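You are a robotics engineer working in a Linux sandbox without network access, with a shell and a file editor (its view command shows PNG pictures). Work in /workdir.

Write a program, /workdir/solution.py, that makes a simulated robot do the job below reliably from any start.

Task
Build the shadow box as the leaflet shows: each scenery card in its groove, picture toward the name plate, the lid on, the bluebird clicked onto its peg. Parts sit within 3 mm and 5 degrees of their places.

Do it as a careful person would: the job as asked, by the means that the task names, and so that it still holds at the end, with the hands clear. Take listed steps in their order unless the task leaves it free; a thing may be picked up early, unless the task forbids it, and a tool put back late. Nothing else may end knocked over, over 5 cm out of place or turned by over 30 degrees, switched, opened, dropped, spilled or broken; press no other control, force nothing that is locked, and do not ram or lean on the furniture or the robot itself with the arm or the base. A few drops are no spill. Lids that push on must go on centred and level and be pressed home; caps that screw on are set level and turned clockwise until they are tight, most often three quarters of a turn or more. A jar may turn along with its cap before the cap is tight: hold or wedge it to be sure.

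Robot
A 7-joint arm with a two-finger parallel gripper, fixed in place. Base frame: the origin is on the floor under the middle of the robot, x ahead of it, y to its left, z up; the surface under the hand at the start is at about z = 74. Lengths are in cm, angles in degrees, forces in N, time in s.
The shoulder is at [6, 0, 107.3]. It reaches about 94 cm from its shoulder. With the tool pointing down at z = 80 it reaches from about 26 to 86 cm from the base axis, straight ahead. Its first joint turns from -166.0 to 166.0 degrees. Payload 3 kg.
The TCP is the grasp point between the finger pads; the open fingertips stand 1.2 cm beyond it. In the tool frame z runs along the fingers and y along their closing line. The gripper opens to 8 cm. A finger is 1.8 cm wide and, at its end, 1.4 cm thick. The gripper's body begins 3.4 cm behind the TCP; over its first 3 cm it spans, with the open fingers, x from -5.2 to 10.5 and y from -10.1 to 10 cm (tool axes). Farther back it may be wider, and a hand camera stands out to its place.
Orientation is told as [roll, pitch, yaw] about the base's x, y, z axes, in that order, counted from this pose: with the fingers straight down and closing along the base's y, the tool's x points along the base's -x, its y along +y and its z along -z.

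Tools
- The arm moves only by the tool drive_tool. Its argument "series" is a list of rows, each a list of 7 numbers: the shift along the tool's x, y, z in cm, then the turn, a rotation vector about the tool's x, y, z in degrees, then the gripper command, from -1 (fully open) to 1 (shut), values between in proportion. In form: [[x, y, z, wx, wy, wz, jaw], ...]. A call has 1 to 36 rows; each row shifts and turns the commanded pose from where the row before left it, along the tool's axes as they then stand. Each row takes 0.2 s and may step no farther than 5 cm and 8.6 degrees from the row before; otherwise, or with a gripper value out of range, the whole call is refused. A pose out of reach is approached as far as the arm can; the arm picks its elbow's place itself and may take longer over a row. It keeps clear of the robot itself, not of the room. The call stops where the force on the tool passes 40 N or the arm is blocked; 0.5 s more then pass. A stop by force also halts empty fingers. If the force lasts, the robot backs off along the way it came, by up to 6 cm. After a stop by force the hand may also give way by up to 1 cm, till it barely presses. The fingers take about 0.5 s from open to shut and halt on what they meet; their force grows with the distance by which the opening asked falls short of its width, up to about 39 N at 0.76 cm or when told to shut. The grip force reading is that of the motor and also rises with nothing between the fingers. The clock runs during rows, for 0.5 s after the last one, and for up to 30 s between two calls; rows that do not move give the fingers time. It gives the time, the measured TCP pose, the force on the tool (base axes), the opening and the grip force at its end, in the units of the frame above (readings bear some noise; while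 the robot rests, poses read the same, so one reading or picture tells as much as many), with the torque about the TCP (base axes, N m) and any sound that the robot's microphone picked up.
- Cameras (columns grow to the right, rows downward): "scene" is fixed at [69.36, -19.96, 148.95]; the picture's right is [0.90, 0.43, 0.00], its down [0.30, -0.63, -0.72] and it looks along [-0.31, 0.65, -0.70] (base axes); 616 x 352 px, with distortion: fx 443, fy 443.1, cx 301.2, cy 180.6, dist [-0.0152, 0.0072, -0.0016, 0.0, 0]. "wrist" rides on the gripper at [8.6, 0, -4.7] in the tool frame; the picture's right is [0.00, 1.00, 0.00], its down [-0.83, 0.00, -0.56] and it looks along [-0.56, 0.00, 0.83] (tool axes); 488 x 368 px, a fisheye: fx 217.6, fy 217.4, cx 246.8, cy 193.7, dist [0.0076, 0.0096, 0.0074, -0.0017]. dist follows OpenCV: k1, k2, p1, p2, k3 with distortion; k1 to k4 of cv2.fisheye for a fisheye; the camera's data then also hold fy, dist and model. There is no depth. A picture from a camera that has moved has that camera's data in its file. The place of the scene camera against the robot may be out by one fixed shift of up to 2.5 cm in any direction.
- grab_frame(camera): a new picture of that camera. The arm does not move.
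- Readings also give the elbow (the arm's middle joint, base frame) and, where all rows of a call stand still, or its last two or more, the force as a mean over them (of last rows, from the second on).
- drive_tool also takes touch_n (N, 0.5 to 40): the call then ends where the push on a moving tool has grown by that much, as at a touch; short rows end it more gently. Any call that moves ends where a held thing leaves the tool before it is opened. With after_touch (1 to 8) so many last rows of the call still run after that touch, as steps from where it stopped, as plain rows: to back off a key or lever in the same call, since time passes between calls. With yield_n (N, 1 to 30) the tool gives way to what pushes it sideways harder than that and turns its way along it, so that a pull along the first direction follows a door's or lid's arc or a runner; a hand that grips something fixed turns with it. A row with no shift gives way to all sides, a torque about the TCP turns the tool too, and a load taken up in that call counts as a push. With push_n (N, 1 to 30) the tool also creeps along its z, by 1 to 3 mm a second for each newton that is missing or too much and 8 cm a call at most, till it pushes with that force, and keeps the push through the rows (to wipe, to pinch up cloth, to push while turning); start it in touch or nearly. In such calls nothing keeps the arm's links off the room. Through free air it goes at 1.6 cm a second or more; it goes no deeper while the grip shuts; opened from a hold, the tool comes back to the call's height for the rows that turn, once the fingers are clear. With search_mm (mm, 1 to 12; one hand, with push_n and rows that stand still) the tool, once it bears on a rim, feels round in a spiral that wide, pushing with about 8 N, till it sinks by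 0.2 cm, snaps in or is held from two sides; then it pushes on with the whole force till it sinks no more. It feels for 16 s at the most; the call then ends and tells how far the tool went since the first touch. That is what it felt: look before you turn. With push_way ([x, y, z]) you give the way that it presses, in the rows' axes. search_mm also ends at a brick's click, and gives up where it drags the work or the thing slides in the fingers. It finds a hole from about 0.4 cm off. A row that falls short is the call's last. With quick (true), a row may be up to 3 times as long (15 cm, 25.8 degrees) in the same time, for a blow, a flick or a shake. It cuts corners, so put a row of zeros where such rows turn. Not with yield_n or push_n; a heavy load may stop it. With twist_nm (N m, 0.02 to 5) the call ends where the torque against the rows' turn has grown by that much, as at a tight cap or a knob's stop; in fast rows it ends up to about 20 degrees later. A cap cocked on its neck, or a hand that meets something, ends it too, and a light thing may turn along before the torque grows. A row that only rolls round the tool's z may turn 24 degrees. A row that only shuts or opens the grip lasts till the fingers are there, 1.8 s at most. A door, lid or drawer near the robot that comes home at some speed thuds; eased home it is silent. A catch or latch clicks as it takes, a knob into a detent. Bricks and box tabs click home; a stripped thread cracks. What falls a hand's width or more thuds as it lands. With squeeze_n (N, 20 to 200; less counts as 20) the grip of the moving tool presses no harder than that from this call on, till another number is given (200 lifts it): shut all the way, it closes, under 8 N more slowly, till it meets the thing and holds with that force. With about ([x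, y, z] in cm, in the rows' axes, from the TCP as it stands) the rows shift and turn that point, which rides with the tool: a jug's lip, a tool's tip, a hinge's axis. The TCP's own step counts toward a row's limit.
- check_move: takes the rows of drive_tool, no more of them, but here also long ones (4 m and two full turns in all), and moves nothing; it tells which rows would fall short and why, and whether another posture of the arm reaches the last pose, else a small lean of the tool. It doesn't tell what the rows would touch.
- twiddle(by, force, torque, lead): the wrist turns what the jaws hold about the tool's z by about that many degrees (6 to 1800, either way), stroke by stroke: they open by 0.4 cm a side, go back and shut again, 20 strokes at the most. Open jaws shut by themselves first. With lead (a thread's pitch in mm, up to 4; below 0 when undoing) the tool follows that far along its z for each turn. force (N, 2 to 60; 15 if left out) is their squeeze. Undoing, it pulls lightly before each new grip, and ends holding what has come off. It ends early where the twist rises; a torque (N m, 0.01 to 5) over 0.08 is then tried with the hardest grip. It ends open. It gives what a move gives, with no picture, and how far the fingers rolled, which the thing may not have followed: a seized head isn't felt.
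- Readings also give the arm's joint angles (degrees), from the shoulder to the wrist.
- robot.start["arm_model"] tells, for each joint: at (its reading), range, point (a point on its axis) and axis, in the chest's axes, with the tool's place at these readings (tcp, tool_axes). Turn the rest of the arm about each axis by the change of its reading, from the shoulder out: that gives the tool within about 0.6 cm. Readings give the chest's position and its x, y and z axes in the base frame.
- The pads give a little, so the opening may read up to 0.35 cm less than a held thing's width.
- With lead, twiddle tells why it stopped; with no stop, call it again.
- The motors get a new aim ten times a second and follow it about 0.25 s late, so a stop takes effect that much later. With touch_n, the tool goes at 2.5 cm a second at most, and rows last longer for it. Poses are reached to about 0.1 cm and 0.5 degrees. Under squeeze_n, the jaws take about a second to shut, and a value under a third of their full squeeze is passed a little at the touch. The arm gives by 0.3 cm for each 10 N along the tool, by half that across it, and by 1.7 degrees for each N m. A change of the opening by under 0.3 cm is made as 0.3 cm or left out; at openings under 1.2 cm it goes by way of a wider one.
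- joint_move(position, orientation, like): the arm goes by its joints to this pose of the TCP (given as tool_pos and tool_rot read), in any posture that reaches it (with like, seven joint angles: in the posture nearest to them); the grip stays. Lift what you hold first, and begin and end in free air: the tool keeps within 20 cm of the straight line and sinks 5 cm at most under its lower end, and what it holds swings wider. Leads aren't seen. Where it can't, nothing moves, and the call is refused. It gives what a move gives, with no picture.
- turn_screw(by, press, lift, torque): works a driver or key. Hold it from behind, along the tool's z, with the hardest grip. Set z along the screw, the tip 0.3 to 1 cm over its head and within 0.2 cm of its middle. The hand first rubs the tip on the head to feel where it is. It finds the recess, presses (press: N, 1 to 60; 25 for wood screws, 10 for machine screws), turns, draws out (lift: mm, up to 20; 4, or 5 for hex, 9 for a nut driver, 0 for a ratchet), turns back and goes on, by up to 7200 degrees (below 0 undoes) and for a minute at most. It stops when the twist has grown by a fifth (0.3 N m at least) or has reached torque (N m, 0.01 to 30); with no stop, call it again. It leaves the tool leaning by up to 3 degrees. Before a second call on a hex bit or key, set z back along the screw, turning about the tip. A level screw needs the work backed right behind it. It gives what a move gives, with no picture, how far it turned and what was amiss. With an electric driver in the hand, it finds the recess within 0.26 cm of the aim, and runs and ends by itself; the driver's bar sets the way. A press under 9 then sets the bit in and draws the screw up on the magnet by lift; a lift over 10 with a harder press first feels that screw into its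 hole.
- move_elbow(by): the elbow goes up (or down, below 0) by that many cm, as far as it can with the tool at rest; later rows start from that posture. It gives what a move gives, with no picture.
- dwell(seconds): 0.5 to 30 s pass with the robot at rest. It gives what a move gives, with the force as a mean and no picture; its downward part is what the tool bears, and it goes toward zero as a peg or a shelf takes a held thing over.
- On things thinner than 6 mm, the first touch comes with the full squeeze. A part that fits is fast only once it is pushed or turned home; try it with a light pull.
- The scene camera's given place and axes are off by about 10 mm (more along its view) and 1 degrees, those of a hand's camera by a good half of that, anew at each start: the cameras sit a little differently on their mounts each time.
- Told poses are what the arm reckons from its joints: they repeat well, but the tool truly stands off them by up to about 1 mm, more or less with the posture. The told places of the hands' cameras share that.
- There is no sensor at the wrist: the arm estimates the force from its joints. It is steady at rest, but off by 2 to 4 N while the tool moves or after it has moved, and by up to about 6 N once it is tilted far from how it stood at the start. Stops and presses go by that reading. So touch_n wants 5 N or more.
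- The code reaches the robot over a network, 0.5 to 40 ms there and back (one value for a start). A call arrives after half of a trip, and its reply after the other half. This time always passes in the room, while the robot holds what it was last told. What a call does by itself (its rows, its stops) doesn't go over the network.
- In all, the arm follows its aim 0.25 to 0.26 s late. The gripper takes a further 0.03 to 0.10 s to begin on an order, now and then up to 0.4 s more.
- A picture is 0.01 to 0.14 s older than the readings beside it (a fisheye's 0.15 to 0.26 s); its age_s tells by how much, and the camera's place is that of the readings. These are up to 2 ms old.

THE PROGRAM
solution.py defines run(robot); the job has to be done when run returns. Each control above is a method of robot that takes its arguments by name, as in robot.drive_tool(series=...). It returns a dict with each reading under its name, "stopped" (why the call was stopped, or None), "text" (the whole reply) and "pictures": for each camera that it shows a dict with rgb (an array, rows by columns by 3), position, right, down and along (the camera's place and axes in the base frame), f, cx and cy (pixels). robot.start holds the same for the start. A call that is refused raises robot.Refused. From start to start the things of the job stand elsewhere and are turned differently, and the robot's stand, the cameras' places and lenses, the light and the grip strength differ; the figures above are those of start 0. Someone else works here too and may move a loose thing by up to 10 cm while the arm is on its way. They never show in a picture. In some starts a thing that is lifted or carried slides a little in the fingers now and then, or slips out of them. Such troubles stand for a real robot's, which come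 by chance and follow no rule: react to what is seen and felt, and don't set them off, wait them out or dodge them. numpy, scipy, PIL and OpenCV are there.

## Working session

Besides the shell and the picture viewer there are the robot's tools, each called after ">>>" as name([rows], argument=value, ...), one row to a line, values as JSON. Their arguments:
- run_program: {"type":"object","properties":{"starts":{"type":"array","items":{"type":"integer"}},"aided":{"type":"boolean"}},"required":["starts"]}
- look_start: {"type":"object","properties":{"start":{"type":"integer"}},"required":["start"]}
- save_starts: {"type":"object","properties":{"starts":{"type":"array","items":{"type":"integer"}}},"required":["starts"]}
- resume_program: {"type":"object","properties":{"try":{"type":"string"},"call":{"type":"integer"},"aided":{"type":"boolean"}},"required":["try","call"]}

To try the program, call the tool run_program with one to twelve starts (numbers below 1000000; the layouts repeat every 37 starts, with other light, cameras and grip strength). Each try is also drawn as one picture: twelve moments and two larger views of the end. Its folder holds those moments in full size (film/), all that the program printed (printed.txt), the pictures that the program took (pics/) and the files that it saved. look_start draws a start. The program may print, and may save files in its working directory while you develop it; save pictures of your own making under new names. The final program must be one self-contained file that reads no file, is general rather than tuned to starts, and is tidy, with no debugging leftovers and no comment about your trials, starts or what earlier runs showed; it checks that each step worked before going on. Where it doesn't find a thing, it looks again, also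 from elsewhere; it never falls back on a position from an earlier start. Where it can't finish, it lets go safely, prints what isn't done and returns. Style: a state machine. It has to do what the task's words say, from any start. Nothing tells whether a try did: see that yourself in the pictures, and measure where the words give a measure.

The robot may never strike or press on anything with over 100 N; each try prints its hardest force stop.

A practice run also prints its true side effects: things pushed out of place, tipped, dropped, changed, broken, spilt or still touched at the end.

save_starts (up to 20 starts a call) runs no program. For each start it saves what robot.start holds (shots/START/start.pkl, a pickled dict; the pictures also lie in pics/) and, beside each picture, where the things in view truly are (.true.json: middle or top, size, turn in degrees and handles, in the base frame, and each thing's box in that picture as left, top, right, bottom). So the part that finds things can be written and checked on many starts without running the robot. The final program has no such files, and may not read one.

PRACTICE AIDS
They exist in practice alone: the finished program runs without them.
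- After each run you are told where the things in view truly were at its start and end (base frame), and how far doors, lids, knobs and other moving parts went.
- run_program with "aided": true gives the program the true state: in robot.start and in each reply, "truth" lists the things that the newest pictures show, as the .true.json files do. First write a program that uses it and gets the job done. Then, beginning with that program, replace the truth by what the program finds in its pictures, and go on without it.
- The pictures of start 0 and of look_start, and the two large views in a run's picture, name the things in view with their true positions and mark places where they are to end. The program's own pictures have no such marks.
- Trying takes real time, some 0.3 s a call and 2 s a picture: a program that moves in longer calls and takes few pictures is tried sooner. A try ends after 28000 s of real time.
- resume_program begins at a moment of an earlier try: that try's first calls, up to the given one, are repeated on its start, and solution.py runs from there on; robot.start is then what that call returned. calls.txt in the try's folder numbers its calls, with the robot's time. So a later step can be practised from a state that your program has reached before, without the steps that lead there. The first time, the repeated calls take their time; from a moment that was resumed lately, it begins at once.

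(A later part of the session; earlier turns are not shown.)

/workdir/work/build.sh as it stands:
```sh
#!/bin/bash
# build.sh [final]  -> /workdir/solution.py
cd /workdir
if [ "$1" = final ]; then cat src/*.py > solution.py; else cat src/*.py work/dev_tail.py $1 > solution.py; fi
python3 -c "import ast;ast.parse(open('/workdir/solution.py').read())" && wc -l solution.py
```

```bash
cd /workdir; cat src/60_arm.py; cat src/40_kit.py
```

```text
# ---------------------------------------------------------------- the arm


class Setback(Exception):
    """A step did not work as it should."""


class Arm:
    """Moves of the tool. Each is planned from the measured pose, which takes out steady errors."""

    WRIST_BACK, WRIST_ASIDE, STRETCH = 20.7, 8.8, 71.2
    ROLL_MIDDLE, ROLL_PLAY = -45.0, 168.0
    KNUCKLE_ASIDE, KNUCKLE_RADIUS = 9.7, 8.5  # the ball in which the forearm ends

    def __init__(self, robot):
        self.robot = robot
        self.sounds, self.from_camera = [], []
        self.note(robot.start)
        self.jaw = float(np.clip(1 - self.width / 4, -1, 1))
        self.shoulder = np.add(robot.start["chest position"], robot.start["arm_model"]["point"][0])

    def note(self, reading):
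        turned = Rotation.from_euler("xyz", reading["tool_rot"], degrees=True).as_matrix()
        self.reading, self.tool, self.width = reading, pose(reading["tool_pos"], turned @ DOWN), reading["width"]
        self.sounds.append(str(reading.get("heard", "")))

    def heard(self, *words):
        return any(word in sound for word in words for sound in self.sounds)

    def steady(self, camera):
        """The told pose of the wrist camera bears less noise than the tool's own reading."""
        self.from_camera.append(difference(camera, self.tool))
        self.tool = camera @ nudge(np.mean(self.from_camera, axis=0))

    # ---- reach

    def azimuth(self, point):
        return np.degrees(np.arctan2(point[1] - self.shoulder[1], point[0] - self.shoulder[0]))

    def stretch(self, T):
        """How far the wrist is from the shoulder at this pose of the tool."""
        x, y, z = apply(inverse(T), self.shoulder) + (0, 0, self.WRIST_BACK)
        return np.hypot(np.hypot(x, y) - self.WRIST_ASIDE, z)

    def roll(self, T):
        """About how far the last joint is from the middle of its range at this pose."""
        x, y, _ = apply(inverse(T), self.shoulder + 20 * UP)
        return wrap(np.degrees(np.arctan2(-y, x)) - self.ROLL_MIDDLE)

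    def knuckles(self, T):
        """Where the forearm may end at this pose of the tool, as the elbow swings."""
        x, y, _ = apply(inverse(T), self.shoulder + 20 * UP)
        middle = (*self.KNUCKLE_ASIDE * unit((x, y)), -self.WRIST_BACK)
        return np.array([apply(T @ turn(z=angle), middle) for angle in (0, 25, 50)])

    @property
    def twisted(self):
        """Whether the elbow has drifted far to one side, or the wrist has folded over."""
        angles = self.reading["joint angles"]
        return abs(angles[2]) > 60 or angles[5] < 0

    def reaches(self, *poses):
        return all(self.stretch(T) < self.STRETCH and abs(self.roll(T)) < self.ROLL_PLAY for T in poses)

    def manages(self, poses):
        """Asks the robot whether it can follow these poses from where it is."""
        rows = self.rows_through(poses[::-(len(poses) // 36 + 1)][::-1])
        return "every row is in reach" in self.robot.check_move(series=rows)["text"]

    # ---- paths

    def axes_at(self, point, spin, tilt):
        """Tool axes by their spin and their tilt from straight down, as the shoulder faces the point."""
        return rotation((0, 0, self.azimuth(point))) @ rotation(tilt) @ rotation((0, 0, -spin)) @ DOWN

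    def spin_and_tilt(self, T):
        """The reverse of axes_at; of the spins a full turn apart, the one that the last joint allows."""
        local = rotation((0, 0, -self.azimuth(T[:3, 3]))) @ T[:3, :3] @ DOWN
        _, _, z, w = Rotation.from_matrix(local).as_quat()
        joint = self.reading["joint angles"][6] if T is self.tool else self.ROLL_MIDDLE + self.roll(T)
        spin = joint + wrap(-2 * np.degrees(np.arctan2(z, w)) - joint)
        return np.r_[spin, rotation_vector(local @ rotation((0, 0, spin)))]

    def route(self, start, target, clearance, hull):
        """Up until the hull's points (in tool axes) are over the clearance, across, and down to the target."""
        first, last = (np.r_[T[:3, 3], self.spin_and_tilt(T)] for T in (start, target))
        count = int(max(norm((last - first)[:3]) / 3.5, norm((last - first)[3:]) / 7)) + 2
        across = [pose(s[:3], self.axes_at(s[:3], s[3], s[4:])) for s in np.linspace(first, last, count)]
        level = clearance - min((hull @ T[2, :3]).min() for T in across)
        for T, height in zip(across, np.linspace(max(first[2], level), max(last[2], level), count)):
            T[2, 3] = height
        return self.lines(start, [*across, target])

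    @staticmethod
    def lines(start, targets, step=3.8, swing=8.2):
        """Poses a row apart on the straight lines from the start through the targets."""
        poses = [start]
        for target in targets:
            begin = poses[-1]
            way, spin = target[:3, 3] - begin[:3, 3], difference(begin, target)[3:]
            count = int(np.ceil(max(norm(way) / step, norm(spin) / swing) - 1e-6))
            poses += [pose(begin[:3, 3] + way * t / count, begin[:3, :3] @ rotation(spin * t / count))
                      for t in range(1, count + 1)]
        return poses[1:] or [start]

    def slid(self, target, point=(0, 0, 0)):
        """The present orientation, placed so that a point (in tool axes) is where the target would put it."""
        return pose(apply(target, point) - apply(self.tool, point)) @ self.tool

    def gaze(self, point, distance, spin=0.0, sideways=0.0, outward=0.0):
        """A tool pose in reach from which the wrist camera sees the point."""
        for more in range(0, 45, 5):
            axes = self.axes_at(point, spin, (sideways, -outward - more, 0))
            T = pose(point - axes @ (CAMERA_PLACE + distance * SIGHT_LINE), axes)
            if self.stretch(T) < self.STRETCH - 2.5:
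                break
        return T

    # ---- moves

    def still(self, count):
        return [[0.0] * 6 + [self.jaw]] * count

    def rows_through(self, poses):
        return [[*map(float, difference(a, b)), self.jaw] for a, b in zip([self.tool, *poses], poses)]

    def drive(self, rows, **options):
        """Sends the rows; tells whether a touch that was asked for ended them."""
        for first in range(0, len(rows), 36):
            self.note(self.robot.drive_tool(series=rows[first:first + 36], **options))
            stopped = self.reading["stopped"]
            if stopped and "as much as was asked" in stopped:
                return True
            if stopped or "out of reach" in self.reading["text"]:
                raise Setback(stopped or "a pose is out of reach")
        return False

    def follow(self, poses):
        self.drive(self.rows_through(poses) + self.still(2))
        miss = difference(poses[-1], self.tool)
        if norm(miss[:3]) > 1.5 or norm(miss[3:]) > 4:
            raise Setback("the arm fell short of its aim")

    def move(self, *targets, step=3.8):
        self.follow(self.lines(self.tool, targets, step))

    def rise(self, height):
        """Gently for the first stretch, where the fingers or their load are still among things."""
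        gentle = self.lines(self.tool, [shift(z=min(height, 2)) @ self.tool], 0.7)
        self.follow(gentle + self.lines(gentle[-1], [shift(z=height) @ self.tool], 2.5))

    def unroll(self):
        """Turns the last joint away from its limit, if it is there."""
        roll = self.reading["joint angles"][6] - self.ROLL_MIDDLE
        if abs(roll) > self.ROLL_PLAY - 10:
            self.move(self.tool @ turn(z=-np.copysign(25, roll)))

    def swing_to(self, point):
        """Goes to the point by the joints, to end with the elbow up and the fingers down."""
        spin = np.clip(self.reading["joint angles"][6], -150, 60)
        heading = self.azimuth(point)
        self.note(self.robot.joint_move(position=list(map(float, point)), orientation=[0, 0, float(wrap(heading - spin))],
                                        like=[float(heading), 10, 0, 105, 0, 65, float(spin)]))

    def feel(self, *targets, force=8.0, step=0.5):
        """Goes straight to the targets unless something is in the way; tells whether something is.

        The force is only an estimate, so a touch counts when it comes twice at one place.
        """
        before = None
        for _ in range(4):
            if not self.drive(self.rows_through(self.lines(self.tool, targets, step)), touch_n=force):
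                return False
            if before is not None and norm(difference(before, self.tool)[:3]) < 0.25:
                break
            before, targets = self.tool, targets[-1:]
        return True

    def press(self, force):
        """Presses straight down with about this force."""
        below = shift(z=-0.8 - 0.04 * force) @ self.tool
        self.drive(self.rows_through(self.lines(self.tool, [below], 0.12)), touch_n=force)

    def seek(self, millimetres):
        """Feels round for the opening under the load, and eases off again."""
        down = [float(v) for v in -self.tool[2, :3]]
        self.note(self.robot.drive_tool(series=self.still(10), push_n=9, search_mm=millimetres, push_way=down))
        self.drive(self.rows_through([shift(z=0.25) @ self.tool]) + self.still(2))

    def grip(self, opening, gently=False):
        self.jaw = float(1 - opening / 4)
        self.drive(self.still(7 if gently else 5), squeeze_n=20 if gently else 200)

# ---------------------------------------------------------------- the kit and the hand

# The leaflet's order, from the back groove to the one at the name plate.
CARDS = ("blue", "purple", "teal", "green", "brown", "yellow", "red")
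CARD_COLOURS = {
    "blue": (70, 125, 175), "purple": (105, 60, 145), "teal": (30, 100, 98), "green": (70, 130, 35),
    "brown": (110, 60, 35), "yellow": (200, 165, 35), "red": (160, 35, 35),
}
CARD_BACK, CARD_BACK_LIT = (150, 138, 122), (195, 190, 178)
MAT, TABLE, WOOD, WALNUT = (100, 112, 120), (220, 192, 135), (195, 160, 105), (115, 78, 58)
CREAM, BRASS, SHADOW = (205, 200, 180), (205, 185, 100), (48, 38, 24)
BIRD_BLUE, BIRD_WING, BIRD_BREAST = (70, 120, 185), (50, 78, 145), (215, 115, 50)

BOARD_LENGTH, BOARD_WIDTH, BOARD_THICKNESS = 84.0, 31.0, 0.9
BOARD_THIRDS = [(x, 0, 0) for x in (-26, 0, 26)]
TABLE_LEVEL = 74.0
STANDS = [(-34.5, y) for y in (10.5, 3.5, -3.5)] + [(-18.5, y) for y in (10.5, 3.5, -3.5, -10.5)]
STAND_LEANS = (-4, -2, 0, 2, 4)  # a card has this much play in its stand
CARD_WIDTH, CARD_HEIGHT, CARD_THICKNESS = 13.0, 10.0, 0.2
CARD_STILE, CARD_RAIL = 1.0, 1.3  # the widths of a card's borders: beside its window, and over and under it
CARD_MIDDLE, CARD_TOP = np.array([0, 0, CARD_HEIGHT / 2]), shift(z=CARD_HEIGHT)
FRAME_HEIGHT, FRAME_FLOOR = 11.7, 1.55
GROOVES = 2.4 * (3 - np.arange(7))
LID_SKIRT, LID_TOP, LID_BLOCK, LID_PEG = 0.8, 1.2, 3.4, 4.4
LID_SEAT = FRAME_HEIGHT - LID_SKIRT
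BIRD_HEIGHT, BIRD_THICKNESS, BIRD_TIPS = 3.65, 1.4, 3.0
BIRD_LYING = 99.0  # how far the bird is tipped over when it lies on its side


def board_solids():
    """Origin in the middle of the top; the card stands are at the -x end."""
    x, y = BOARD_LENGTH / 2, BOARD_WIDTH / 2
    solids = [box((-x, x), (-y, y), (-BOARD_THICKNESS, 0), MAT)]
    for x, y in STANDS:
        solids += [box((x - 4.55, x + 4.55), (y + s * 0.15, y + s * 1.22), (0, 1.6), WOOD) for s in (-1, 1)]
    return solids


@lru_cache(maxsize=None)
def card_solid(colour, y=0.0, z=0.0):
    """Origin in the middle of the lower edge; the picture faces -y."""
    x, half = CARD_WIDTH / 2, CARD_THICKNESS / 2
    return box((-x, x), (y - half, y + half), (z, z + CARD_HEIGHT), CARD_COLOURS[colour]).coat((0, 1, 0), CARD_BACK)


# What stands in each card's window, roughly, as convex outlines in x and z.
SCENERY = {
    "blue": [[(-5.5, 1.3), (-5.5, 8.7), (5.5, 8.7), (5.5, 1.3)]],
    "purple": [[(-5.5, 1.3), (-5.5, 5.6), (-3.6, 6.5), (-0.8, 4.6), (-0.8, 1.3)],
               [(-0.8, 1.3), (-0.8, 4.6), (2.2, 5.8), (5.5, 4.6), (5.5, 1.3)]],
    "teal": [[(-5.5, 1.3), (-5.5, 3.2), (5.5, 3.2), (5.5, 1.3)], [(-5.1, 3.2), (-4.3, 6.0), (-3.5, 3.2)],
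             [(1.8, 3.2), (2.6, 6.4), (3.3, 3.2)], [(3.3, 3.2), (4.5, 7.9), (5.5, 3.2)]],
    "green": [[(-5.5, 1.3), (-5.5, 3.1), (-2.0, 2.8), (1.0, 1.9), (1.0, 1.3)], [(1.0, 1.3), (1.0, 1.9), (5.5, 2.5), (5.5, 1.3)]],
    "brown": [[(-5.5, 4.8), (-5.5, 6.2), (-3.5, 7.3), (-0.8, 7.4), (0.5, 6.2), (0.3, 4.6)]],
    "yellow": [[(-4.4, 1.3), (-4.4, 3.8), (-3.0, 3.8), (-3.0, 1.3)], [(1.9, 1.3), (1.9, 3.6), (4.8, 4.4), (4.8, 1.3)]],
    "red": [[(-5.5, 8.1), (-5.5, 8.7), (5.5, 8.7), (5.5, 8.1)],
            [(-5.5, 6.8), (-5.5, 8.1), (-4.0, 8.1)], [(5.5, 6.8), (5.5, 8.1), (4.0, 8.1)]],
}


def pierced_card(colour):
    """The card as its four borders and its scenery."""
    half, x = CARD_THICKNESS / 2, CARD_WIDTH / 2
    spans = [((-x, x), (0, CARD_RAIL)), ((-x, x), (CARD_HEIGHT - CARD_RAIL, CARD_HEIGHT))]
    spans += [((s * (x - CARD_STILE), s * x), (CARD_RAIL, CARD_HEIGHT - CARD_RAIL)) for s in (-1, 1)]
    solids = [box(across, (-half, half), up, CARD_COLOURS[colour]) for across, up in spans]
    solids += [Solid(outline, 1, -half, half, CARD_COLOURS[colour]) for outline in SCENERY[colour]]
    return [solid.coat((0, 1, 0), CARD_BACK_LIT) for solid in solids]


def on_card_border(spots):
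    return (np.abs(spots[:, 0]) > CARD_WIDTH / 2 - CARD_STILE - 0.01) | (np.abs(spots[:, 2] - 5) > 5 - CARD_RAIL - 0.01)


def frame_solids():
    """Origin in the middle of the foot; the name plate is at -y."""
    top, floor, end = FRAME_HEIGHT, FRAME_FLOOR, 8.6
    solids = [
        box((-6.65, 6.65), (-end, end), (0, floor), (150, 145, 130)),
        box((-6.0, 6.0), (-10.4, -end), (0, 1.2), WALNUT),
        box((-3.8, 3.8), (-10.15, -8.9), (0.1, 1.22), BRASS),
    ]

    def flank(groove, side):
        return [(groove + side * 0.44, top), (groove + side * 0.15, top - 0.44), (groove + side * 0.15, floor)]

    fronts = [flank(g, 1) for g in GROOVES] + [[(-end, top), (-end, floor)]]
    backs = [[(end, top), (end, floor)]] + [flank(g, -1) for g in GROOVES]
    for s in (-1, 1):
        solids.append(box((s * 6.65, s * 7.6), (-end, end), (0, top), CREAM).coat((-s, 0, 0), SHADOW))
        for front, back in zip(fronts, backs):
            rib = Solid(front + back[::-1], 0, *sorted((s * 5.96, s * 6.65)), WOOD)
            rib.colours[(np.abs(rib.normals[:, 1]) > 0.99) & (rib.offsets < end - 0.1)] = SHADOW
            solids.append(rib)
    return solids


def lid_solids():
    """Origin in the middle of the skirt's lower rim; the middle bar runs along y."""
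    z = (LID_SKIRT, LID_TOP)
    solids = [
        box((-0.9, 0.9), (-7.82, 7.82), z, WALNUT),
        box((-1.1, 1.1), (-2.4, 2.4), (LID_TOP, LID_BLOCK), WOOD),
        cylinder(0.27, LID_BLOCK, LID_PEG - 0.05, WOOD, 12),
    ]
    for s in (-1, 1):
        solids += [
            box((s * 6.22, s * 8.2), (-9.2, 9.2), z, WALNUT),
            box((-6.22, 6.22), (s * 7.82, s * 9.2), z, WALNUT),
            box((s * 7.8, s * 8.2), (-9.2, 9.2), (0, LID_SKIRT), WALNUT),
            box((-7.8, 7.8), (s * 8.8, s * 9.2), (0, LID_SKIRT), WALNUT),
        ]
    return solids


BIRD_OUTLINE = [
    [(-2.48, 2.93), (-2.42, 3.22), (-2.25, 3.33), (-2.02, 3.25), (-1.15, 2.74), (-1.45, 2.33), (-2.3, 2.73)],
    [(-1.45, 2.33), (-1.15, 2.74), (0.2, 2.76), (1.7, 2.58), (1.58, 2.24), (1.4, 1.83), (1.15, 1.48),
     (0.8, 1.22), (-0.4, 1.2), (-0.8, 1.4), (-1.1, 1.68)],
    [(0.2, 2.76), (0.65, 3.43), (0.95, 3.65), (1.3, 3.69), (1.55, 3.58), (1.85, 3.25), (1.85, 2.8), (1.7, 2.58)],
    [(1.85, 3.25), (2.4, 3.0), (1.85, 2.8)],
]
BIRD_PATCHES = [
    (BIRD_WING, [(-1.38, 2.38), (-1.08, 2.7), (0.2, 2.74), (0.55, 2.55), (-0.55, 2.04), (-1.05, 2.08)]),
    (BIRD_BREAST, [(0.2, 1.85), (0.38, 2.3), (0.75, 2.55), (1.2, 2.57), (1.58, 2.32), (1.39, 1.84),
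                   (1.14, 1.49), (0.79, 1.23), (0.45, 1.22), (0.26, 1.5)]),
]


def bird_solids():
    """Origin at the mouth of the socket; the beak points along x."""
    half = BIRD_THICKNESS / 2
    solids = [cylinder(1.1, 0, 1.2, WOOD, 24)]
    solids += [Solid(outline, 1, -half, half, BIRD_BLUE) for outline in BIRD_OUTLINE]
    for colour, outline in BIRD_PATCHES:
        solids += [Solid(outline, 1, *sorted((s * (half - 0.002), s * (half + 0.002))), colour) for s in (-1, 1)]
    return solids


@lru_cache(maxsize=64)
def finger_solids(width, margin=0.0):
    """The fingers at this opening, in the tool's axes."""
    m, half = margin, width / 2
    return [solid for s in (-1, 1) for solid in (
        box((-0.9 - m, 0.9 + m), (s * (half - m / 2), s * (half + 1.4 + m)), (-1.1 - m, 1.2 + m)),
        box((-1.1 - m, 1.1 + m), (s * (half + 0.6), s * (half + 2.7 + m)), (-3.4, -0.9 + m)))]


def palm_solids(m=0.0):
    return [box((-2.4 - m, 2.4 + m), (-10.2 - m, 10.2 + m), (-12, -3.4 + m)),
            box((-5.2 - m, -2.4), (-2.6 - m, 2.6 + m), (-12, -4.45 + m))]


def whole_hand(width):
    return finger_solids(width) + PALM + WRIST


PALM = palm_solids()
WRIST = [box((2.4, 10.5), (-2.8, 2.8), (-12, -5.8)), box((2.4, 12.2), (-2.8, 2.8), (-12, -7.5)),
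         box((-5.5, 5.5), (-5.5, 5.5), (-28, -10.5))]
CAMERA_PLACE = np.array([8.56, 0.0, -4.77])
MOUNT_LEEWAY = (0.7,) * 6  # how far the camera may sit off its told place, in cm and degrees
SIGHT_LINE = rotation((0, -20, 0))[:, 2]  # a direction well inside the wrist picture

# Coarse stand-ins, for keeping clear of things.
FRAME_BULK = [box((-7.6, 7.6), (-8.6, 8.6), (0, FRAME_HEIGHT)), box((-6, 6), (-10.4, -8.6), (0, 1.3))]
FRAME_WALLS = [box((s * 5.96, s * 7.6), (-8.6, 8.6), (0, FRAME_HEIGHT)) for s in (-1, 1)]
FRAME_SHELL = [*FRAME_WALLS, box((-6, 6), (-10.4, 8.6), (0, FRAME_FLOOR))]
LID_BULK = [box((-8.2, 8.2), (-9.2, 9.2), (0, LID_TOP)), box((-1.1, 1.1), (-2.4, 2.4), (0, LID_PEG))]
BIRD_BULK = [box((-2.5, 2.4), (-1.1, 1.1), (0, BIRD_HEIGHT))]
STAND_BULK = [box((x - 4.55, x + 4.55), (y - 1.22, y + 1.22), (0, 1.6)) for x, y in STANDS]
GROUND = [board_solids()[0], box((-80, 80), (-50, 50), (-5, -BOARD_THICKNESS))]
# Round the board: where the leaflet leans back behind it, and whatever may be beyond its ends.
KEEP_OUT = [Solid([(19, -1), (38, 26), (50, 26), (50, -1)], 0, -36, 36),
            box((54, 80), (-20, 50), (-1, 7)), box((-120, -51), (-90, 50), (-1, 60))]

BOARD = Shape(board_solids(), 0.8, lambda p: (np.abs(p[:, 2]) < 0.01) | (p[:, 2] > 1.5))
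FRAME = Shape(frame_solids(), 0.35, lambda p: p[:, 2] > 0.05)
ROUGH_FRAME = Shape(FRAME.solids, 1.0, lambda p: p[:, 2] > 0.05)
LID = Shape(lid_solids(), 0.3, lambda p: p[:, 2] > LID_TOP - 0.2)
BIRD = Shape(bird_solids(), 0.15)
ROUGH_BIRD = Shape(BIRD.solids, 0.4)
CARD_SHAPES = {c: Shape([card_solid(c)], 0.2, lambda p: p[:, 2] > 2.0) for c in CARDS}
WHOLE_CARD_SHAPES = {c: Shape(pierced_card(c), 0.3, on_card_border) for c in CARDS}
HELD_CARD_SHAPES = {c: Shape([card_solid(c)], 0.2, lambda p: np.abs(p[:, 0]) > 2) for c in CARDS}
```

```bash
cd /workdir; cat src/70_bench.py
```

```text
# ---------------------------------------------------------------- finding the things


def colours_at(views, points, screens=()):
    """The colours of those of the points that the views show."""
    seen = [view.sample(view.pixels(points[view.shows(points, screens)])) for view in views]
    return np.vstack([np.zeros((0, 3)), *seen])


def bird_paint(rgb):
    """Masks of what looks like the bird's blue and like its orange."""
    red, blue, _ = np.moveaxis(tint(rgb), -1, 0)
    return (blue - red > 0.55) & (blue > 0.2), (red > 0.45) & (blue < -0.3) & (rgb[..., 0] > 110)


def face_costs(card, names, views, screens=(), leans=(0,)):
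    """How unlike each of the named cards this upright one looks: as it is taken to stand, and turned round."""
    references = np.array([*(np.multiply(CARD_COLOURS[colour], 0.7) for colour in names), CARD_BACK])
    faces = []
    for side in (-1, 1):
        band = grid(np.arange(-6, 6.1, 0.5), side * 0.12, (9.0, 9.3, 9.6))
        ways = [apply(inverse(card), view.eye) - (0, 0, CARD_HEIGHT) for view in views]
        facing = [view for view, way in zip(views, ways) if side * way[1] > 0.25 * norm(way)]
        samples = (colours_at(facing, apply(card @ turn(x=lean), band), screens) for lean in leans)
        costs = [np.minimum(unlikeness(colours[:, None], references), 0.7).mean(0)
                 for colours in samples if len(colours) > 10]
        faces.append(np.min(costs, axis=0) if costs else np.zeros(len(references)))
    return np.array([faces[0][:-1] + faces[1][-1], faces[1][:-1] + faces[0][-1]])


def plate_forward(frame, views):
    """Of the frame's two possible ways round, the one where the name plate's brass shows between its dark ends."""
    def contrast(place):
        strips = [colours_at(views, apply(place, grid(np.linspace(*xs, 6), (-9.8, -9.5, -9.2), 1.25)),
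                             [(FRAME_WALLS, place)]) for xs in ((-3, 3), (-5.7, -4.3), (4.3, 5.7))]
        if min(map(len, strips)) < 10:
            return 0.0
        middle, *ends = (np.median(colours[:, :2]) for colours in strips)
        return np.log(middle / max(ends))

    if abs(contrast(frame) - contrast(frame @ turn(z=180))) < 0.2:
        raise Setback("the name plate is not in sight")
    return max((frame, frame @ turn(z=180)), key=contrast)


def turned_like(place, before):
    """Of a pose and its half turn, the one nearer to how the thing stood before."""
    return max((place, place @ turn(z=180)), key=lambda T: T[:3, 0] @ before[:3, 0])


class Bench:
    """What is known of the things on the table, and the ways of looking for them."""

    def __init__(self, robot, arm):
        self.robot, self.arm = robot, arm
        self.gains, self.mount = np.ones(3), np.eye(4)
        self.board = self.frame = self.lid = self.bird = None
        self.waiting = {}  # colour: pose on the board, of the cards that are in their stands
        self.fallen = {}  # colour: last known pose, of the cards that are loose
        self.leads = []  # where to look for the bird, the likeliest place first
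        self.placed = []  # the parts that are built in
        self.load, self.held = [], np.eye(4)  # the solids in the hand, and their pose in the tool's axes

    # ---- getting about

    def cards(self):
        """The poses of the cards that are neither in the frame nor in the hand."""
        return {**{colour: self.board @ place for colour, place in self.waiting.items()}, **self.fallen}

    def obstacles(self, *but):
        things = {colour: ([card_solid(colour)], place) for colour, place in self.cards().items()}
        things.update(stands=(STAND_BULK, self.board), frame=(FRAME_SHELL + self.slotted(), self.frame),
                      lid=(LID_BULK, self.lid), bird=(BIRD_BULK, self.bird))
        return [thing for name, thing in things.items() if name not in but and thing[1] is not None]

    def slotted(self):
        """The cards that are in the frame, in its axes."""
        return [card_solid(colour, y, FRAME_FLOOR) for colour, y in zip(CARDS, GROOVES) if colour in self.placed]

    def room(self, solids, place, *but):
        """The least gap between these solids and the known things."""
        return min(gap(solids, place, *thing) for thing in [*self.obstacles(*but), (KEEP_OUT, self.board)])

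    def hand_room(self, width, tool, *but):
        """The same for the hand at this opening, with the end of the forearm."""
        knuckles = self.arm.knuckles(tool)
        clear = min(distance_to(solids, apply(inverse(place), knuckles))
                    for solids, place in [*self.obstacles(), (KEEP_OUT + GROUND, self.board)])
        return min(self.room(whole_hand(width), tool, *but), clear - self.arm.KNUCKLE_RADIUS)

    def route(self, start, target):
        tops = [apply(place, corners_of(solids))[:, 2].max() for solids, place in self.obstacles()]
        hull = np.vstack([corners_of(whole_hand(8)), (0, 0, 3), *(apply(self.held, s.corners) for s in self.load)])
        return self.arm.route(start, target, max(self.board[2, 3] + FRAME_HEIGHT, *tops) + 2.5, hull)

    def go(self, target):
        """Takes the hand and its load to the target, over everything."""
        route = self.route(self.arm.tool, target)
        if self.trespasses(route):
            raise Setback("the way leads too far from the board")
        self.arm.follow(route)

    def untwist(self):
        """Brings a twisted arm back to its usual posture, high over the board's near half."""
        arm, rest = self.arm, apply(self.board, (0, -8, 36))
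        if arm.twisted:
            with suppress(Setback):
                arm.rise(max(rest[2] - arm.tool[2, 3], 1))
            if arm.tool[2, 3] < rest[2] - 8:
                raise Setback("the hand does not get clear")
            arm.swing_to(rest)

    def trespasses(self, route):
        return any(gap(whole_hand(8), T, KEEP_OUT, self.board) < -1 for T in route[len(route) // 3:])

    def can_go(self, *targets):
        starts = [self.arm.tool, *targets]
        route = [T for start, target in zip(starts, targets) for T in self.route(start, target)]
        return not self.trespasses(route) and self.arm.manages(route)

    def mat_spots(self, margin):
        """Places on the mat that are this far inside its edges."""
        x, y = BOARD_LENGTH / 2 - margin, BOARD_WIDTH / 2 - margin
        return [self.board @ pose(point) for point in grid(np.linspace(-x, x, 19), np.linspace(-y, y, 5), 0)]

    # ---- pictures

    def look(self):
        view = View(self.robot.grab_frame(camera="wrist")["pictures"]["wrist"], self.gains)
        self.arm.steady(view.told)
        view.mount, tool = self.mount, self.arm.tool
        view.screens = [(finger_solids(self.arm.width, 0.3) + palm_solids(0.3), tool), (self.load, tool @ self.held)]
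        return view

    def look_from(self, target):
        self.go(target)
        return self.look()

    def overview(self, spin):
        spots = list(apply(self.board, BOARD_THIRDS))
        if norm(spots[0] - self.arm.tool[:3, 3]) > norm(spots[2] - self.arm.tool[:3, 3]):
            spots.reverse()
        return [self.look_from(self.arm.gaze(spot, 38, spin)) for spot in spots]

    def sweep(self):
        """Pictures of the table to either side of the hand, and one from the fixed camera."""
        views = [View(self.robot.grab_frame(camera="scene")["pictures"]["scene"], self.gains)]
        first = pose(self.robot.start["tool_pos"]) @ shift(z=6)
        for sideways in (-30, 30):
            views.append(self.look_from(first @ pose(axes=self.arm.axes_at(first[:3, 3], 0, (sideways, -20, 0)))))
        return views

    def balance(self, views):
        """Sets the colour gains so that the mat looks as it should."""
        colours = colours_at(views, apply(self.board, grid(np.arange(-40, 41), np.arange(-14, 15), 0)))
        blue = tint(colours) @ (-1, 1, 0)
        gains = MAT / np.median(colours[blue > np.median(blue)], axis=0)
        self.gains = self.gains * gains
        for view in views:
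            view.rgb *= np.float32(gains)

    # ---- the board and the cards

    def find_board(self, views):
        rough = search_board(views)
        best = best_of(fit(BOARD, rough @ turn(z=flip), views, (2, 2, 0.01, 0.01, 0.01, 3), (10, 7, 5, 3, 2))
                       for flip in (0, 180))
        best = fit(BOARD, best.pose, views, (2, 2, 0.05, 0.05, 0.05, 3), (14, 10, 7, 5, 3, 2), (), MOUNT_LEEWAY)
        if best.score < 0.3:
            raise Setback("the board is not in sight")
        self.board, self.mount = upright(best.pose), views[0].mount

    def track_board(self, views):
        def fitted(start):
            return fit(BOARD, start, views, (2, 2, 0.1, 0.1, 0.1, 3), (14, 10, 7, 5, 3, 2, 2), self.obstacles("stands"))

        seen = fitted(self.board)
        if seen.score < 0.6:
            seen = best_of([seen, fitted(seen.pose), fitted(turned_like(search_board(views), self.board))])
        self.board = upright(seen.pose)

    def sort_cards(self, colours, stands):
        """Tells which of these cards is in which of these stands."""
        cards = [self.board @ stand for stand in stands]
        middle = np.mean([apply(card, (0, -3, CARD_HEIGHT)) for card in cards], axis=0)
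        views = [self.look_from(self.arm.gaze(middle, 30, 0, sideways, 30)) for sideways in (-12, 12)]
        screens = [([card_solid(CARDS[0])], card) for card in cards]
        costs = [face_costs(card, colours, views, screens, STAND_LEANS)[0] for card in cards]
        self.waiting = {colours[k]: stands[row] for row, k in zip(*linear_sum_assignment(costs))}

    def views_of(self, point, distance, spin):
        """Pictures of the point from above and from either side, each from as near as there is room."""
        views = []
        for sideways, outward in ((0, 0), (25, 10), (-25, 10)):
            tools = (self.arm.gaze(point, distance + more, spin, sideways, outward) for more in (0, 5, 10))
            tool = next((T for T in tools if self.hand_room(8, T) > 2 and self.can_go(T)), None)
            views += [] if tool is None else [self.look_from(tool)]
        return views

    def could_rest(self, colour, card):
        """Whether the card would not float there, nor run through another thing, nor be another card."""
        body = [card_solid(colour)]
        ground = gap(body, card, GROUND, self.board)
        others = [place for name, place in self.cards().items() if name != colour]
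        others += [self.groove(name) for name in CARDS if name in self.placed]
        return (ground > -0.4 and gap(body, card, FRAME.solids, self.frame) > -0.35
                and gap(body, card, KEEP_OUT, self.board) > -1.0
                and all(gap(body, card, body, other) > -1.0 for other in others)
                and all(norm(apply(card, CARD_MIDDLE) - apply(other, CARD_MIDDLE)) > 0.6 for other in others)
                and min(ground, *(gap(body, card, *thing) for thing in self.obstacles(colour))) < 0.5)

    def sight_card(self, colour, views, spots):
        """The best fit of the loose card near these spots, be it in a stand, in a groove or anyhow."""
        before, screens = self.fallen[colour], self.obstacles(*self.fallen, "stands", "lid", "bird")
        slots = [self.board @ shift(x + along, y) for x, y in STANDS for along in (0, -1.5, 1.5, -3, 3)]
        slots += [self.groove(name) for name in CARDS]
        starts = [before, *(slot for slot in slots if norm((slot[:3, 3] - spots[0])[:2]) < 8 and self.could_rest(colour, slot))]
        starts += [start for spot in spots for start in search_card(colour, views, self.board, spot, screens)]
        seen = [fit_loose_card(colour, start, before, views, screens) for start in starts]
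        return max([Sighting(before, 0.0, 0), *(s for s in seen if self.could_rest(colour, s.pose))], key=lambda s: s.score)

    def search_card(self, colour, spin):
        """Looks for a loose card round where it was last, and then all over the board."""
        def close_sighting(card):
            middle = apply(card, CARD_MIDDLE)
            views = self.views_of(middle, 27, spin)
            return self.sight_card(colour, views, [middle]) if len(views) > 1 else Sighting(card, 0.0, 0)

        before = self.fallen[colour]
        seen = close_sighting(before)
        if seen.score < 0.5:
            seen = close_sighting(self.sight_card(colour, self.overview(spin), apply(self.board, BOARD_THIRDS)).pose)
        elif norm(apply(before, CARD_MIDDLE) - apply(seen.pose, CARD_MIDDLE)) > 8:
            seen = close_sighting(seen.pose)
        if seen.score < 0.5:
            raise Setback("the card is not in sight")
        above = gap([card_solid(colour)], seen.pose, GROUND, self.board)
        self.fallen[colour] = shift(z=-above * (abs(above) < 0.25)) @ seen.pose

    # ---- the frame

    def groove(self, colour):
        return self.frame @ shift(0, GROOVES[CARDS.index(colour)], FRAME_FLOOR)

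    def fit_frame(self, start, views, leeway=(1, 1, 0.5, 0.5, 0.5, 4)):
        """The grooves repeat, so fits that start a groove further on compete with the plain one."""
        FRAME.cover = ROUGH_FRAME.cover = self.slotted()
        screens = self.obstacles("frame", "stands", "lid", "bird")
        plain, *others = (fit(ROUGH_FRAME, start @ shift(y=y), views, leeway, (6, 4, 2), screens) for y in (0, -2.4, 2.4))
        best = best_of([plain._replace(score=plain.score + 0.04), *others])
        return fit(FRAME, best.pose, views, leeway, (3, 2, 2), screens)

    def search_frame(self, views):
        starts = search_outline(FRAME, FRAME_HEIGHT, views, self.board @ shift(x=18), 26, 20, 6)
        best = best_of(self.fit_frame(start, views) for start in starts)
        if best.score < 0.35:
            raise Setback("the frame is not in sight")
        self.frame = upright(best.pose if self.frame is None else turned_like(best.pose, self.frame))

    def calibrate(self, overview):
        """Looks at the frame from several more sides to learn how the camera sits on the hand."""
        views = list(overview)
        for angles in ((0, 0, 0), (45, 20, 0), (45, -20, 0), (-45, 0, 20), (-135, -20, 0), (-135, 20, 0)):
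            views.append(self.look_from(self.arm.gaze(apply(self.frame, (0, 0, 7)), 24, *angles)))
            single = self.fit_frame(self.frame, views[-1:])
            if single.score < 0.5 or norm(difference(self.frame, single.pose)[:3]) > 2.5:
                raise Setback("the frame is not where it was")
            joint = fit(FRAME, self.frame, views, (1, 1, 0.5, 0.3, 0.3, 3), (10, 6, 4, 2, 2), (), MOUNT_LEEWAY)
            self.frame, self.mount = joint.pose, views[0].mount
        if joint.score < 0.65:
            raise Setback("the views of the frame do not agree")
        self.frame = upright(plate_forward(self.frame, views))

    def track_frame(self, view):
        """Brings the frame's pose up to date from a close view."""
        seen = self.fit_frame(self.frame, [view], (1, 1, 0.1, 0.03, 0.03, 4))
        if seen.score < 0.55 or norm(difference(self.frame, seen.pose)[:3]) > 1.0:
            raise Setback("the frame is not where it was")
        self.frame = upright(seen.pose)

    # ---- the lid

    def search_lid(self, views, heights):
        """Looks for the lid at these heights above the board."""
        screens = self.obstacles("lid", "bird", "stands", "frame")
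        best = best_of(fit(LID, start, views, (1, 1, 0.5, 3, 3, 4), (6, 4, 3, 2), screens + self.screens_at(height))
                       for height in heights
                       for start in search_outline(LID, LID_TOP, views, self.board @ shift(z=height), 55, 22, 4,
                                                   screens + self.screens_at(height)))
        if best.score < 0.45:
            raise Setback("the lid is not in sight")
        self.lid = best.pose

    def screens_at(self, height):
        return [(FRAME_BULK, self.frame)] if height < FRAME_HEIGHT / 2 else []

    def track_lid(self, view):
        screens = self.screens_at(self.lid[2, 3] - self.board[2, 3])
        if "bird" in self.placed:
            screens = [(BIRD_BULK, self.bird)]
        seen = fit(LID, self.lid, [view], (1, 1, 0.5, 3, 3, 4), (8, 5, 3, 2, 2), screens)
        if seen.score < 0.55:
            raise Setback("the lid is not where it was")
        self.lid = seen.pose

    def frame_under_lid(self):
        return turned_like(upright(self.lid) @ shift(z=-LID_SEAT), self.frame)

    # ---- the bird

    def bird_spots(self, views, plan, count):
        """Places on the plan where blue and orange paint lie side by side, the likeliest first."""
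        total, weight = 0, 1e-6
        for view in views:
            rgb, seen = plan.picture(view, self.obstacles("bird", "stands", "lid"))
            seen = cv2.erode(np.uint8(seen), np.ones((7, 7))).astype(bool)
            blue, orange = (cv2.GaussianBlur(np.float32(seen & mask), None, 5) for mask in bird_paint(rgb))
            trust = seen / np.sum((plan.points - view.eye) ** 2, -1)
            total, weight = total + trust * blue * np.sqrt(orange + 0.002), weight + trust
        return [spot[:3, 3] for spot in peaks((total / weight)[None], plan, np.zeros(1), count, 6.0)]

    def spot_bird(self, views):
        self.leads = self.bird_spots(views, Plan(self.board @ shift(x=20, z=1), 34, 22, 0.25), 3)
        self.bird = pose(self.leads[0] - UP)
        if "lid" in self.placed:
            self.leads.insert(1, apply(self.lid, (0, 0, LID_BLOCK + 2)))
            self.leads += self.bird_spots(views, Plan(self.lid @ shift(z=LID_TOP + 0.5), 10, 11, 0.25), 1)

    def expect_bird(self, place):
        self.bird, self.leads = place, [apply(place, (0, 0, 2))]

    def fit_bird(self, spot, views):
        """The pose of the bird near this spot, lying on either side or standing."""
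        screens = self.obstacles("bird", "stands")
        normal, moment = np.zeros((3, 3)), np.zeros(3)
        for view in views:
            pixels = grid(np.arange(view.rgb.shape[1]), np.arange(view.rgb.shape[0]), 0)[:, :2]
            points = view.on_level(pixels[np.logical_or(*bird_paint(view.rgb)).ravel()], spot[2] + 0.7)
            points = points[np.linalg.norm(points - spot, axis=1) < 5]
            points = points[view.shows(points, screens)]
            if len(points) < 100:
                return Sighting(pose(spot), 0.0, 0)
            ray = unit(points.mean(0) - view.eye)
            across = np.eye(3) - np.outer(ray, ray)
            normal, moment = normal + across, moment + across @ view.eye
        middle = np.linalg.solve(normal + 0.01 * np.eye(3), moment + 0.01 * spot)
        starts = [flat(*middle, yaw) @ turn(x=tilt) @ shift(z=-2.4)
                  for yaw in range(0, 360, 20) for tilt in (BIRD_LYING, -BIRD_LYING, 0)]
        leeway = (0.5, 0.5, 0.5, 12, 12, 12)
        rough = sorted((fit(ROUGH_BIRD, start, views, leeway, (8, 5, 3), screens) for start in starts),
                       key=lambda s: -s.score)
        return best_of(fit(BIRD, s.pose, views, leeway, (5, 3, 2, 2), screens) for s in rough[:4])

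    def look_at_bird(self, spot):
        """Two close views from as far apart as the things round it allow."""
        tools = [self.arm.gaze(spot, 22, spin, sideways, outward)
                 for spin in (0, -45, -90, 45, -135) for sideways in (-15, 0, 15) for outward in (0, 15)]
        ring, back = spot + grid((-2.5, 2.5), (-2.5, 2.5), 0), inverse(self.frame)
        tools = [T for T in tools if self.arm.reaches(T) and self.hand_room(8, T, "bird") > 2
                 and not hidden(FRAME_BULK[:1], apply(back @ T, CAMERA_PLACE), apply(back, ring)).any()]
        if not tools:
            return Sighting(pose(spot), 0.0, 0)
        pair = max(((a, b) for a in tools for b in tools), key=lambda pair: (
            min(norm(apply(pair[0], CAMERA_PLACE) - apply(pair[1], CAMERA_PLACE)), 14)
            - abs(self.arm.roll(pair[0]) - self.arm.roll(pair[1])) / 45
            - abs(self.arm.roll(pair[0]) - self.arm.roll(self.arm.tool)) / 90))
        return self.fit_bird(spot, [self.look_from(T) for T in pair])

    def search_bird(self):
        for spot in self.leads:
            seen = self.look_at_bird(spot)
            if seen.score > 0.55:
                self.bird = seen.pose
                return
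        raise Setback("the bird is not in sight")
```

```bash
cd /workdir; cat work/tr.sh; cat work/resume.py; cat work/dev_tail.py; work/tr.sh 037_start31 "pinch_card red" 40 | cut -c1-200
```

```text
#!/bin/bash
# tr.sh RUN FROM_PATTERN LINES : condensed trace
awk -v p="$2" '$0 ~ p {f=1} f' /workdir/runs/$1/trace.txt | grep -v "check_move\|overview<\|views_of<\|s recover \|rise<recover" | awk '/fit whole/{ if ($(NF-2)>best) {best=$(NF-2); line=$0}; next} /fit (FRAME|LID|BOARD)/ && !/track_/ {next} {if (line!="") print line; line=""; best=0; print}' | sed -e 's/fit_loose_card<sight_card<//' -e "s/stopped in row \([0-9]*\): the force on the tool changed.*/TOUCH@\1/" -e "s/'touch_n'/t/" -e "s/'squeeze_n'/sq/" | cut -c1-200 | head -${3:-60}
import sys,pickle,base64,subprocess,glob
d=sorted(glob.glob(f'/workdir/runs/{sys.argv[1]}*'))[0]; name,n,blob=pickle.load(open(d+'/log.pkl','rb'))['states'][int(sys.argv[2])]
if len(sys.argv)>3: name=sys.argv[3]
open('/tmp/res.py','w').write('RESUME=%r\n'%((name,n,base64.b64encode(blob)),))
subprocess.run(["/workdir/work/build.sh","/tmp/res.py "+" ".join(sys.argv[4:])]); print('try',d.split('/')[-1],'call',n,name)


# ======================= development only
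import pickle, sys, time, traceback, base64
np.set_printoptions(suppress=True, linewidth=200, precision=2)
LOG = dict(calls=[], views=[], fits=[], states=[])
VERBOSE = 2
RESUME = None
def _where(depth=2):
    f = sys._getframe(depth); out = []
    while f and len(out) < 3:
        n = f.f_code.co_name
        if n not in ('drive', 'follow', '<genexpr>', '<listcomp>', 'call', 'best_of', 'look', 'look_from', 'run', 'go', 'move') and not n.startswith('_'): out.append(n)
        if n == 'run': break
        f = f.f_back
    return '<'.join(out)
class Rec:
    def __init__(s, r):
        s._r = r; s.start = r.start; s.Refused = r.Refused; s.n = 0
    def __getattr__(s, name):
        fn = getattr(s._r, name)
        def call(**k):
            out = fn(**k); s.n += 1
            LOG['calls'].append((name, k, dict(out), _where()))
            if name == 'grab_frame': pass
            elif name == 'check_move':
                print(f'#{s.n} check_move', _where(), out['text'][:200])
            else:
                o = {a: b for a, b in k.items() if a != 'series'}
                print(f"#{s.n} {out['time_s']:.0f}s {_where()} {len(k.get('series', []))}r {o or ''} p{out['tool_pos']} r{out['tool_rot']} F{out['contact_force']} w{out['width']} q7 {out['joint angles'][6]}", (out['stopped'] or '')[:90], 'HEARD ' + str(out['heard']) if 'heard' in out else '')
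            return out
        return call
_look0 = Bench.look
def _look(self, *a, **k):
    v = _look0(self, *a, **k); v.index = len(LOG['views'])
    LOG['views'].append(dict(call=len(LOG['calls']) - 1, where=_where(), mount=v.mount, gains=self.gains, tool=self.arm.tool, width=self.arm.width, board=self.board, frame=self.frame, lid=self.lid, bird=self.bird, waiting=dict(self.waiting), placed=list(self.placed), held=self.held if self.load else None))
    return v
Bench.look = _look
_fit0 = fit
def fit(shape, start, views, *a, **k):
    s = _fit0(shape, start, views, *a, **k)
    name = next((n for n, v in globals().items() if v is shape), None) or next((c for c, v in CARD_SHAPES.items() if v is shape), None) or next(('whole ' + c for c, v in WHOLE_CARD_SHAPES.items() if v is shape), None) or 'held'
    idx = [getattr(v, 'index', -1) for v in views]
    if not name.startswith('ROUGH'):
        LOG['fits'].append(dict(name=name, start=start, pose=s.pose, score=s.score, count=s.count, views=idx, mount=views[0].mount, where=_where()))
        print(f'  fit {name} v{idx} {_where()} at {s.pose[:3, 3]} yaw {yaw_of(s.pose):.2f} lean {lean_of(s.pose):.2f} moved {difference(start, s.pose)} score {s.score:.2f} n {s.count}')
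    return s
_fhc0 = fit_held_card
def fit_held_card(view, card, colour, *k):
    s = _fhc0(view, card, colour, *k); print('   HELD', difference(card, s.pose), round(s.score, 2)); return s
def _wrap(name):
    f = getattr(Job, name)
    def _state(self):
        b = self.bench
        snap = dict(job={k: v for k, v in vars(self).items() if k not in ('robot', 'arm', 'bench', 'survey')}, arm={k: v for k, v in vars(self.arm).items() if k not in ('robot', 'reading')},
                    bench={k: v for k, v in vars(b).items() if k not in ('robot', 'arm', 'load')}, load=None if not b.load else self.part)
        LOG['states'].append((name, self.robot.n, pickle.dumps(snap)))
        print(f"== [{len(LOG['states']) - 1}] {name} {self.part} @{self.robot.n}")
        try: return f(self)
        except (Setback, ValueError, self.robot.Refused) as e:
            if not isinstance(e, Setback): traceback.print_exc(file=sys.stdout); e = 'EXC ' + repr(e)
            print('!! SETBACK', name, self.part, e); LOG.setdefault('setbacks', []).append((name, self.part, str(e)[:70])); raise
    setattr(Job, name, _state)
for _n in [n for n in vars(Job) if n.split('_')[-1] in ('card', 'lid', 'bird') and not n.startswith('choose') or n in ('survey', 'recover', 'give_up', 'put_down')]: _wrap(_n)
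DROPS = {}
_follow0 = Arm.follow
def _follow(self, poses):
    job = LOG.get('job'); f = sys._getframe(1); names = []
    while f: names.append(f.f_code.co_name); f = f.f_back
    if job and job.bench.load and 'go' in names and len(poses) > 4 and DROPS.get(job.part) and names[names.index('go') + 1:][:2] != ['give_up']:
        share = DROPS[job.part].pop(0); k = max(1, int(len(poses) * share))
        print('DROP', job.part, share); self.drive(self.rows_through(poses[:k]) + [[0.] * 6 + [0.2 if job.part in CARDS else -1.]] * 4 + self.still(6)); raise Setback('dropped on purpose')
    return _follow0(self, poses)
Arm.follow = _follow
def run(robot):
    import io
    rec = Rec(robot); t0 = time.process_time(); real = sys.stdout; sys.stdout = buf = io.StringIO()
    try:
        if RESUME:
            name, n, blob = RESUME; snap = pickle.loads(base64.b64decode(blob)); rec.n = n
            job = Job.__new__(Job); arm = Arm.__new__(Arm); bench = Bench.__new__(Bench)
            vars(job).update(snap['job'], robot=rec, arm=arm, bench=bench); vars(arm).update(snap['arm'], robot=rec, reading=robot.start); vars(bench).update(snap['bench'], robot=rec, arm=arm)
            L = snap['load']; bench.load = [] if not L else [card_solid(L)] if L in CARDS else LID.solids if L == 'lid' else BIRD.solids
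            first = [getattr(job, name)]; survey = job.survey
            job.survey = lambda: first.pop()() if first else survey()
        else:
            job = Job(rec)
        LOG['job'] = job; job.run()
    except Exception:
        traceback.print_exc(file=sys.stdout)
    LOG.pop('job', None); sys.stdout = real; open('trace.txt', 'w').write(buf.getvalue()); print(buf.getvalue().strip().split('\n')[-1][:300])
    print('SETBACKS', LOG.get('setbacks', []), 'heard', [(c[3], c[2]['heard']) for c in LOG['calls'] if 'heard' in c[2]])
    print('cpu %.0f s, calls %d, views %d' % (time.process_time() - t0, rec.n, len(LOG['views'])))
    LOG['start'] = {k: v for k, v in robot.start.items()}
    for c in LOG['calls']:
        for p in (c[2].get('pictures') or {}).values(): p['rgb'] = cv2.imencode('.png', np.asarray(p['rgb']))[1]
    pickle.dump(LOG, open('log.pkl', 'wb'))
== [39] pinch_card red @225
#227 380s pinch_card 11r  p[47.4, 55.07, 81.24] r[-0.1, 19.9, 73.6] F[-0.1, 0.4, 0.3] w2.01 q7 -16.7  
#228 381s pinch_card 5r  p[47.16, 54.46, 79.14] r[-0.1, 19.9, 74.1] F[-0.2, 0.8, 0.5] w2.01 q7 -16.8  
#229 385s feel<pinch_card 16r {t: 6} p[47.0, 53.77, 77.11] r[-0.1, 19.9, 74.1] F[0.2, 0.8, 0.5] w2.01 q7 -16.7  
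#230 387s grip<shut_on<pinch_card 7r {sq: 20} p[47.0, 53.77, 77.12] r[-0.1, 19.9, 74.1] F[0.1, 0.7, 0.5] w0.82 q7 -16.7  
#231 389s grip<shut_on<pinch_card 5r {sq: 200} p[47.0, 53.77, 77.12] r[-0.1, 19.9, 74.1] F[0.2, 0.7, 0.5] w2.04 q7 -16.7  
!! SETBACK pinch_card red the fingers did not get hold
red: the fingers did not get hold
== [40] recover red @231
  fit BOARD v[64, 65, 66] fitted<track_board<recover at [53.17 44.27 74.89] yaw -46.46 lean 0.04 moved [-0.01 -0.03  0.02 -0.04  0.    0.03] score 0.97 n 1278
== [41] find_card red @240
  fit whole red v[67, 68, 69] close_sighting at [47.01 52.22 76.67] yaw -105.75 lean 89.64 moved [-0.03 -0.06  0.2  -0.52  0.33  0.03] score 0.88 n 888
== [42] lift_card red @249
== [43] pinch_card red @249
#251 426s pinch_card 21r  p[47.2, 55.36, 81.11] r[-0.1, 19.8, 74.2] F[-0.1, 0.7, 0.4] w2.01 q7 -15.7  
#252 428s pinch_card 5r  p[46.98, 54.45, 79.14] r[-0.1, 19.8, 74.2] F[-0.1, 0.3, -0.5] w2.01 q7 -15.5  
#253 431s feel<pinch_card 16r {t: 6} p[46.74, 53.93, 76.96] r[-0.1, 19.9, 74.2] F[0.0, 0.4, 0.6] w2.01 q7 -15.3  
#254 434s grip<shut_on<pinch_card 7r {sq: 20} p[46.78, 53.88, 76.99] r[-0.1, 19.8, 74.1] F[0.3, 0.6, 0.6] w0.85 q7 -15.3  
#255 435s grip<shut_on<pinch_card 5r {sq: 200} p[46.78, 53.88, 76.99] r[-0.1, 19.8, 74.1] F[0.2, 0.6, 0.5] w2.04 q7 -15.3  
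!! SETBACK pinch_card red the fingers did not get hold
red: the fingers did not get hold
== [44] recover red @255
  fit BOARD v[70, 71, 72] fitted<track_board<recover at [53.24 44.27 74.84] yaw -46.46 lean 0.11 moved [ 0.05  0.06 -0.05 -0.08  0.08  0.01] score 0.98 n 1276
== [45] find_card red @264
  fit whole red v[73, 74, 75] close_sighting at [46.82 52.33 76.69] yaw -105.60 lean 90.37 moved [-0.05  0.01  0.21  0.73  0.15 -0.2 ] score 0.84 n 1015
== [46] lift_card red @273
== [47] pinch_card red @273
#275 470s pinch_card 17r  p[46.89, 55.26, 81.23] r[-0.2, 19.9, 74.2] F[0.1, 0.4, 0.6] w2.01 q7 -14.9  
#276 471s pinch_card 5r  p[46.8, 54.67, 79.09] r[0.3, 20.1, 74.4] F[0.5, 0.4, 0.4] w2.01 q7 -15.0  
#277 475s feel<pinch_card 16r {t: 6} p[46.64, 53.92, 77.03] r[0.3, 20.1, 74.4] F[-0.4, 0.7, 0.9] w2.01 q7 -15.7  
#278 477s grip<shut_on<pinch_card 7r {sq: 20} p[46.64, 53.93, 77.03] r[0.3, 20.1, 74.4] F[-0.4, 0.7, 0.8] w0.82 q7 -15.7  
#279 479s grip<shut_on<pinch_card 5r {sq: 200} p[46.64, 53.93, 77.04] r[0.3, 20.1, 74.4] F[-0.4, 0.7, 0.8] w2.04 q7 -15.7  
!! SETBACK pinch_card red the fingers did not get hold
red: the fingers did not get hold
== [48] recover red @279
  fit BOARD v[76, 77, 78] fitted<track_board<recover at [53.22 44.26 74.89] yaw -46.47 lean 0.08 moved [-0.01 -0.03  0.05 -0.07  0.05 -0.01] score 0.97 n 1323
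== [49] find_card red @288
  fit whole red v[79, 80, 81] close_sighting at [46.68 52.36 76.69] yaw -105.57 lean 89.94 moved [ 0.2   0.49  0.37  5.29 -0.9  -0.01] score 0.91 n 784
== [50] lift_card red @297
== [51] pinch_card red @297
```

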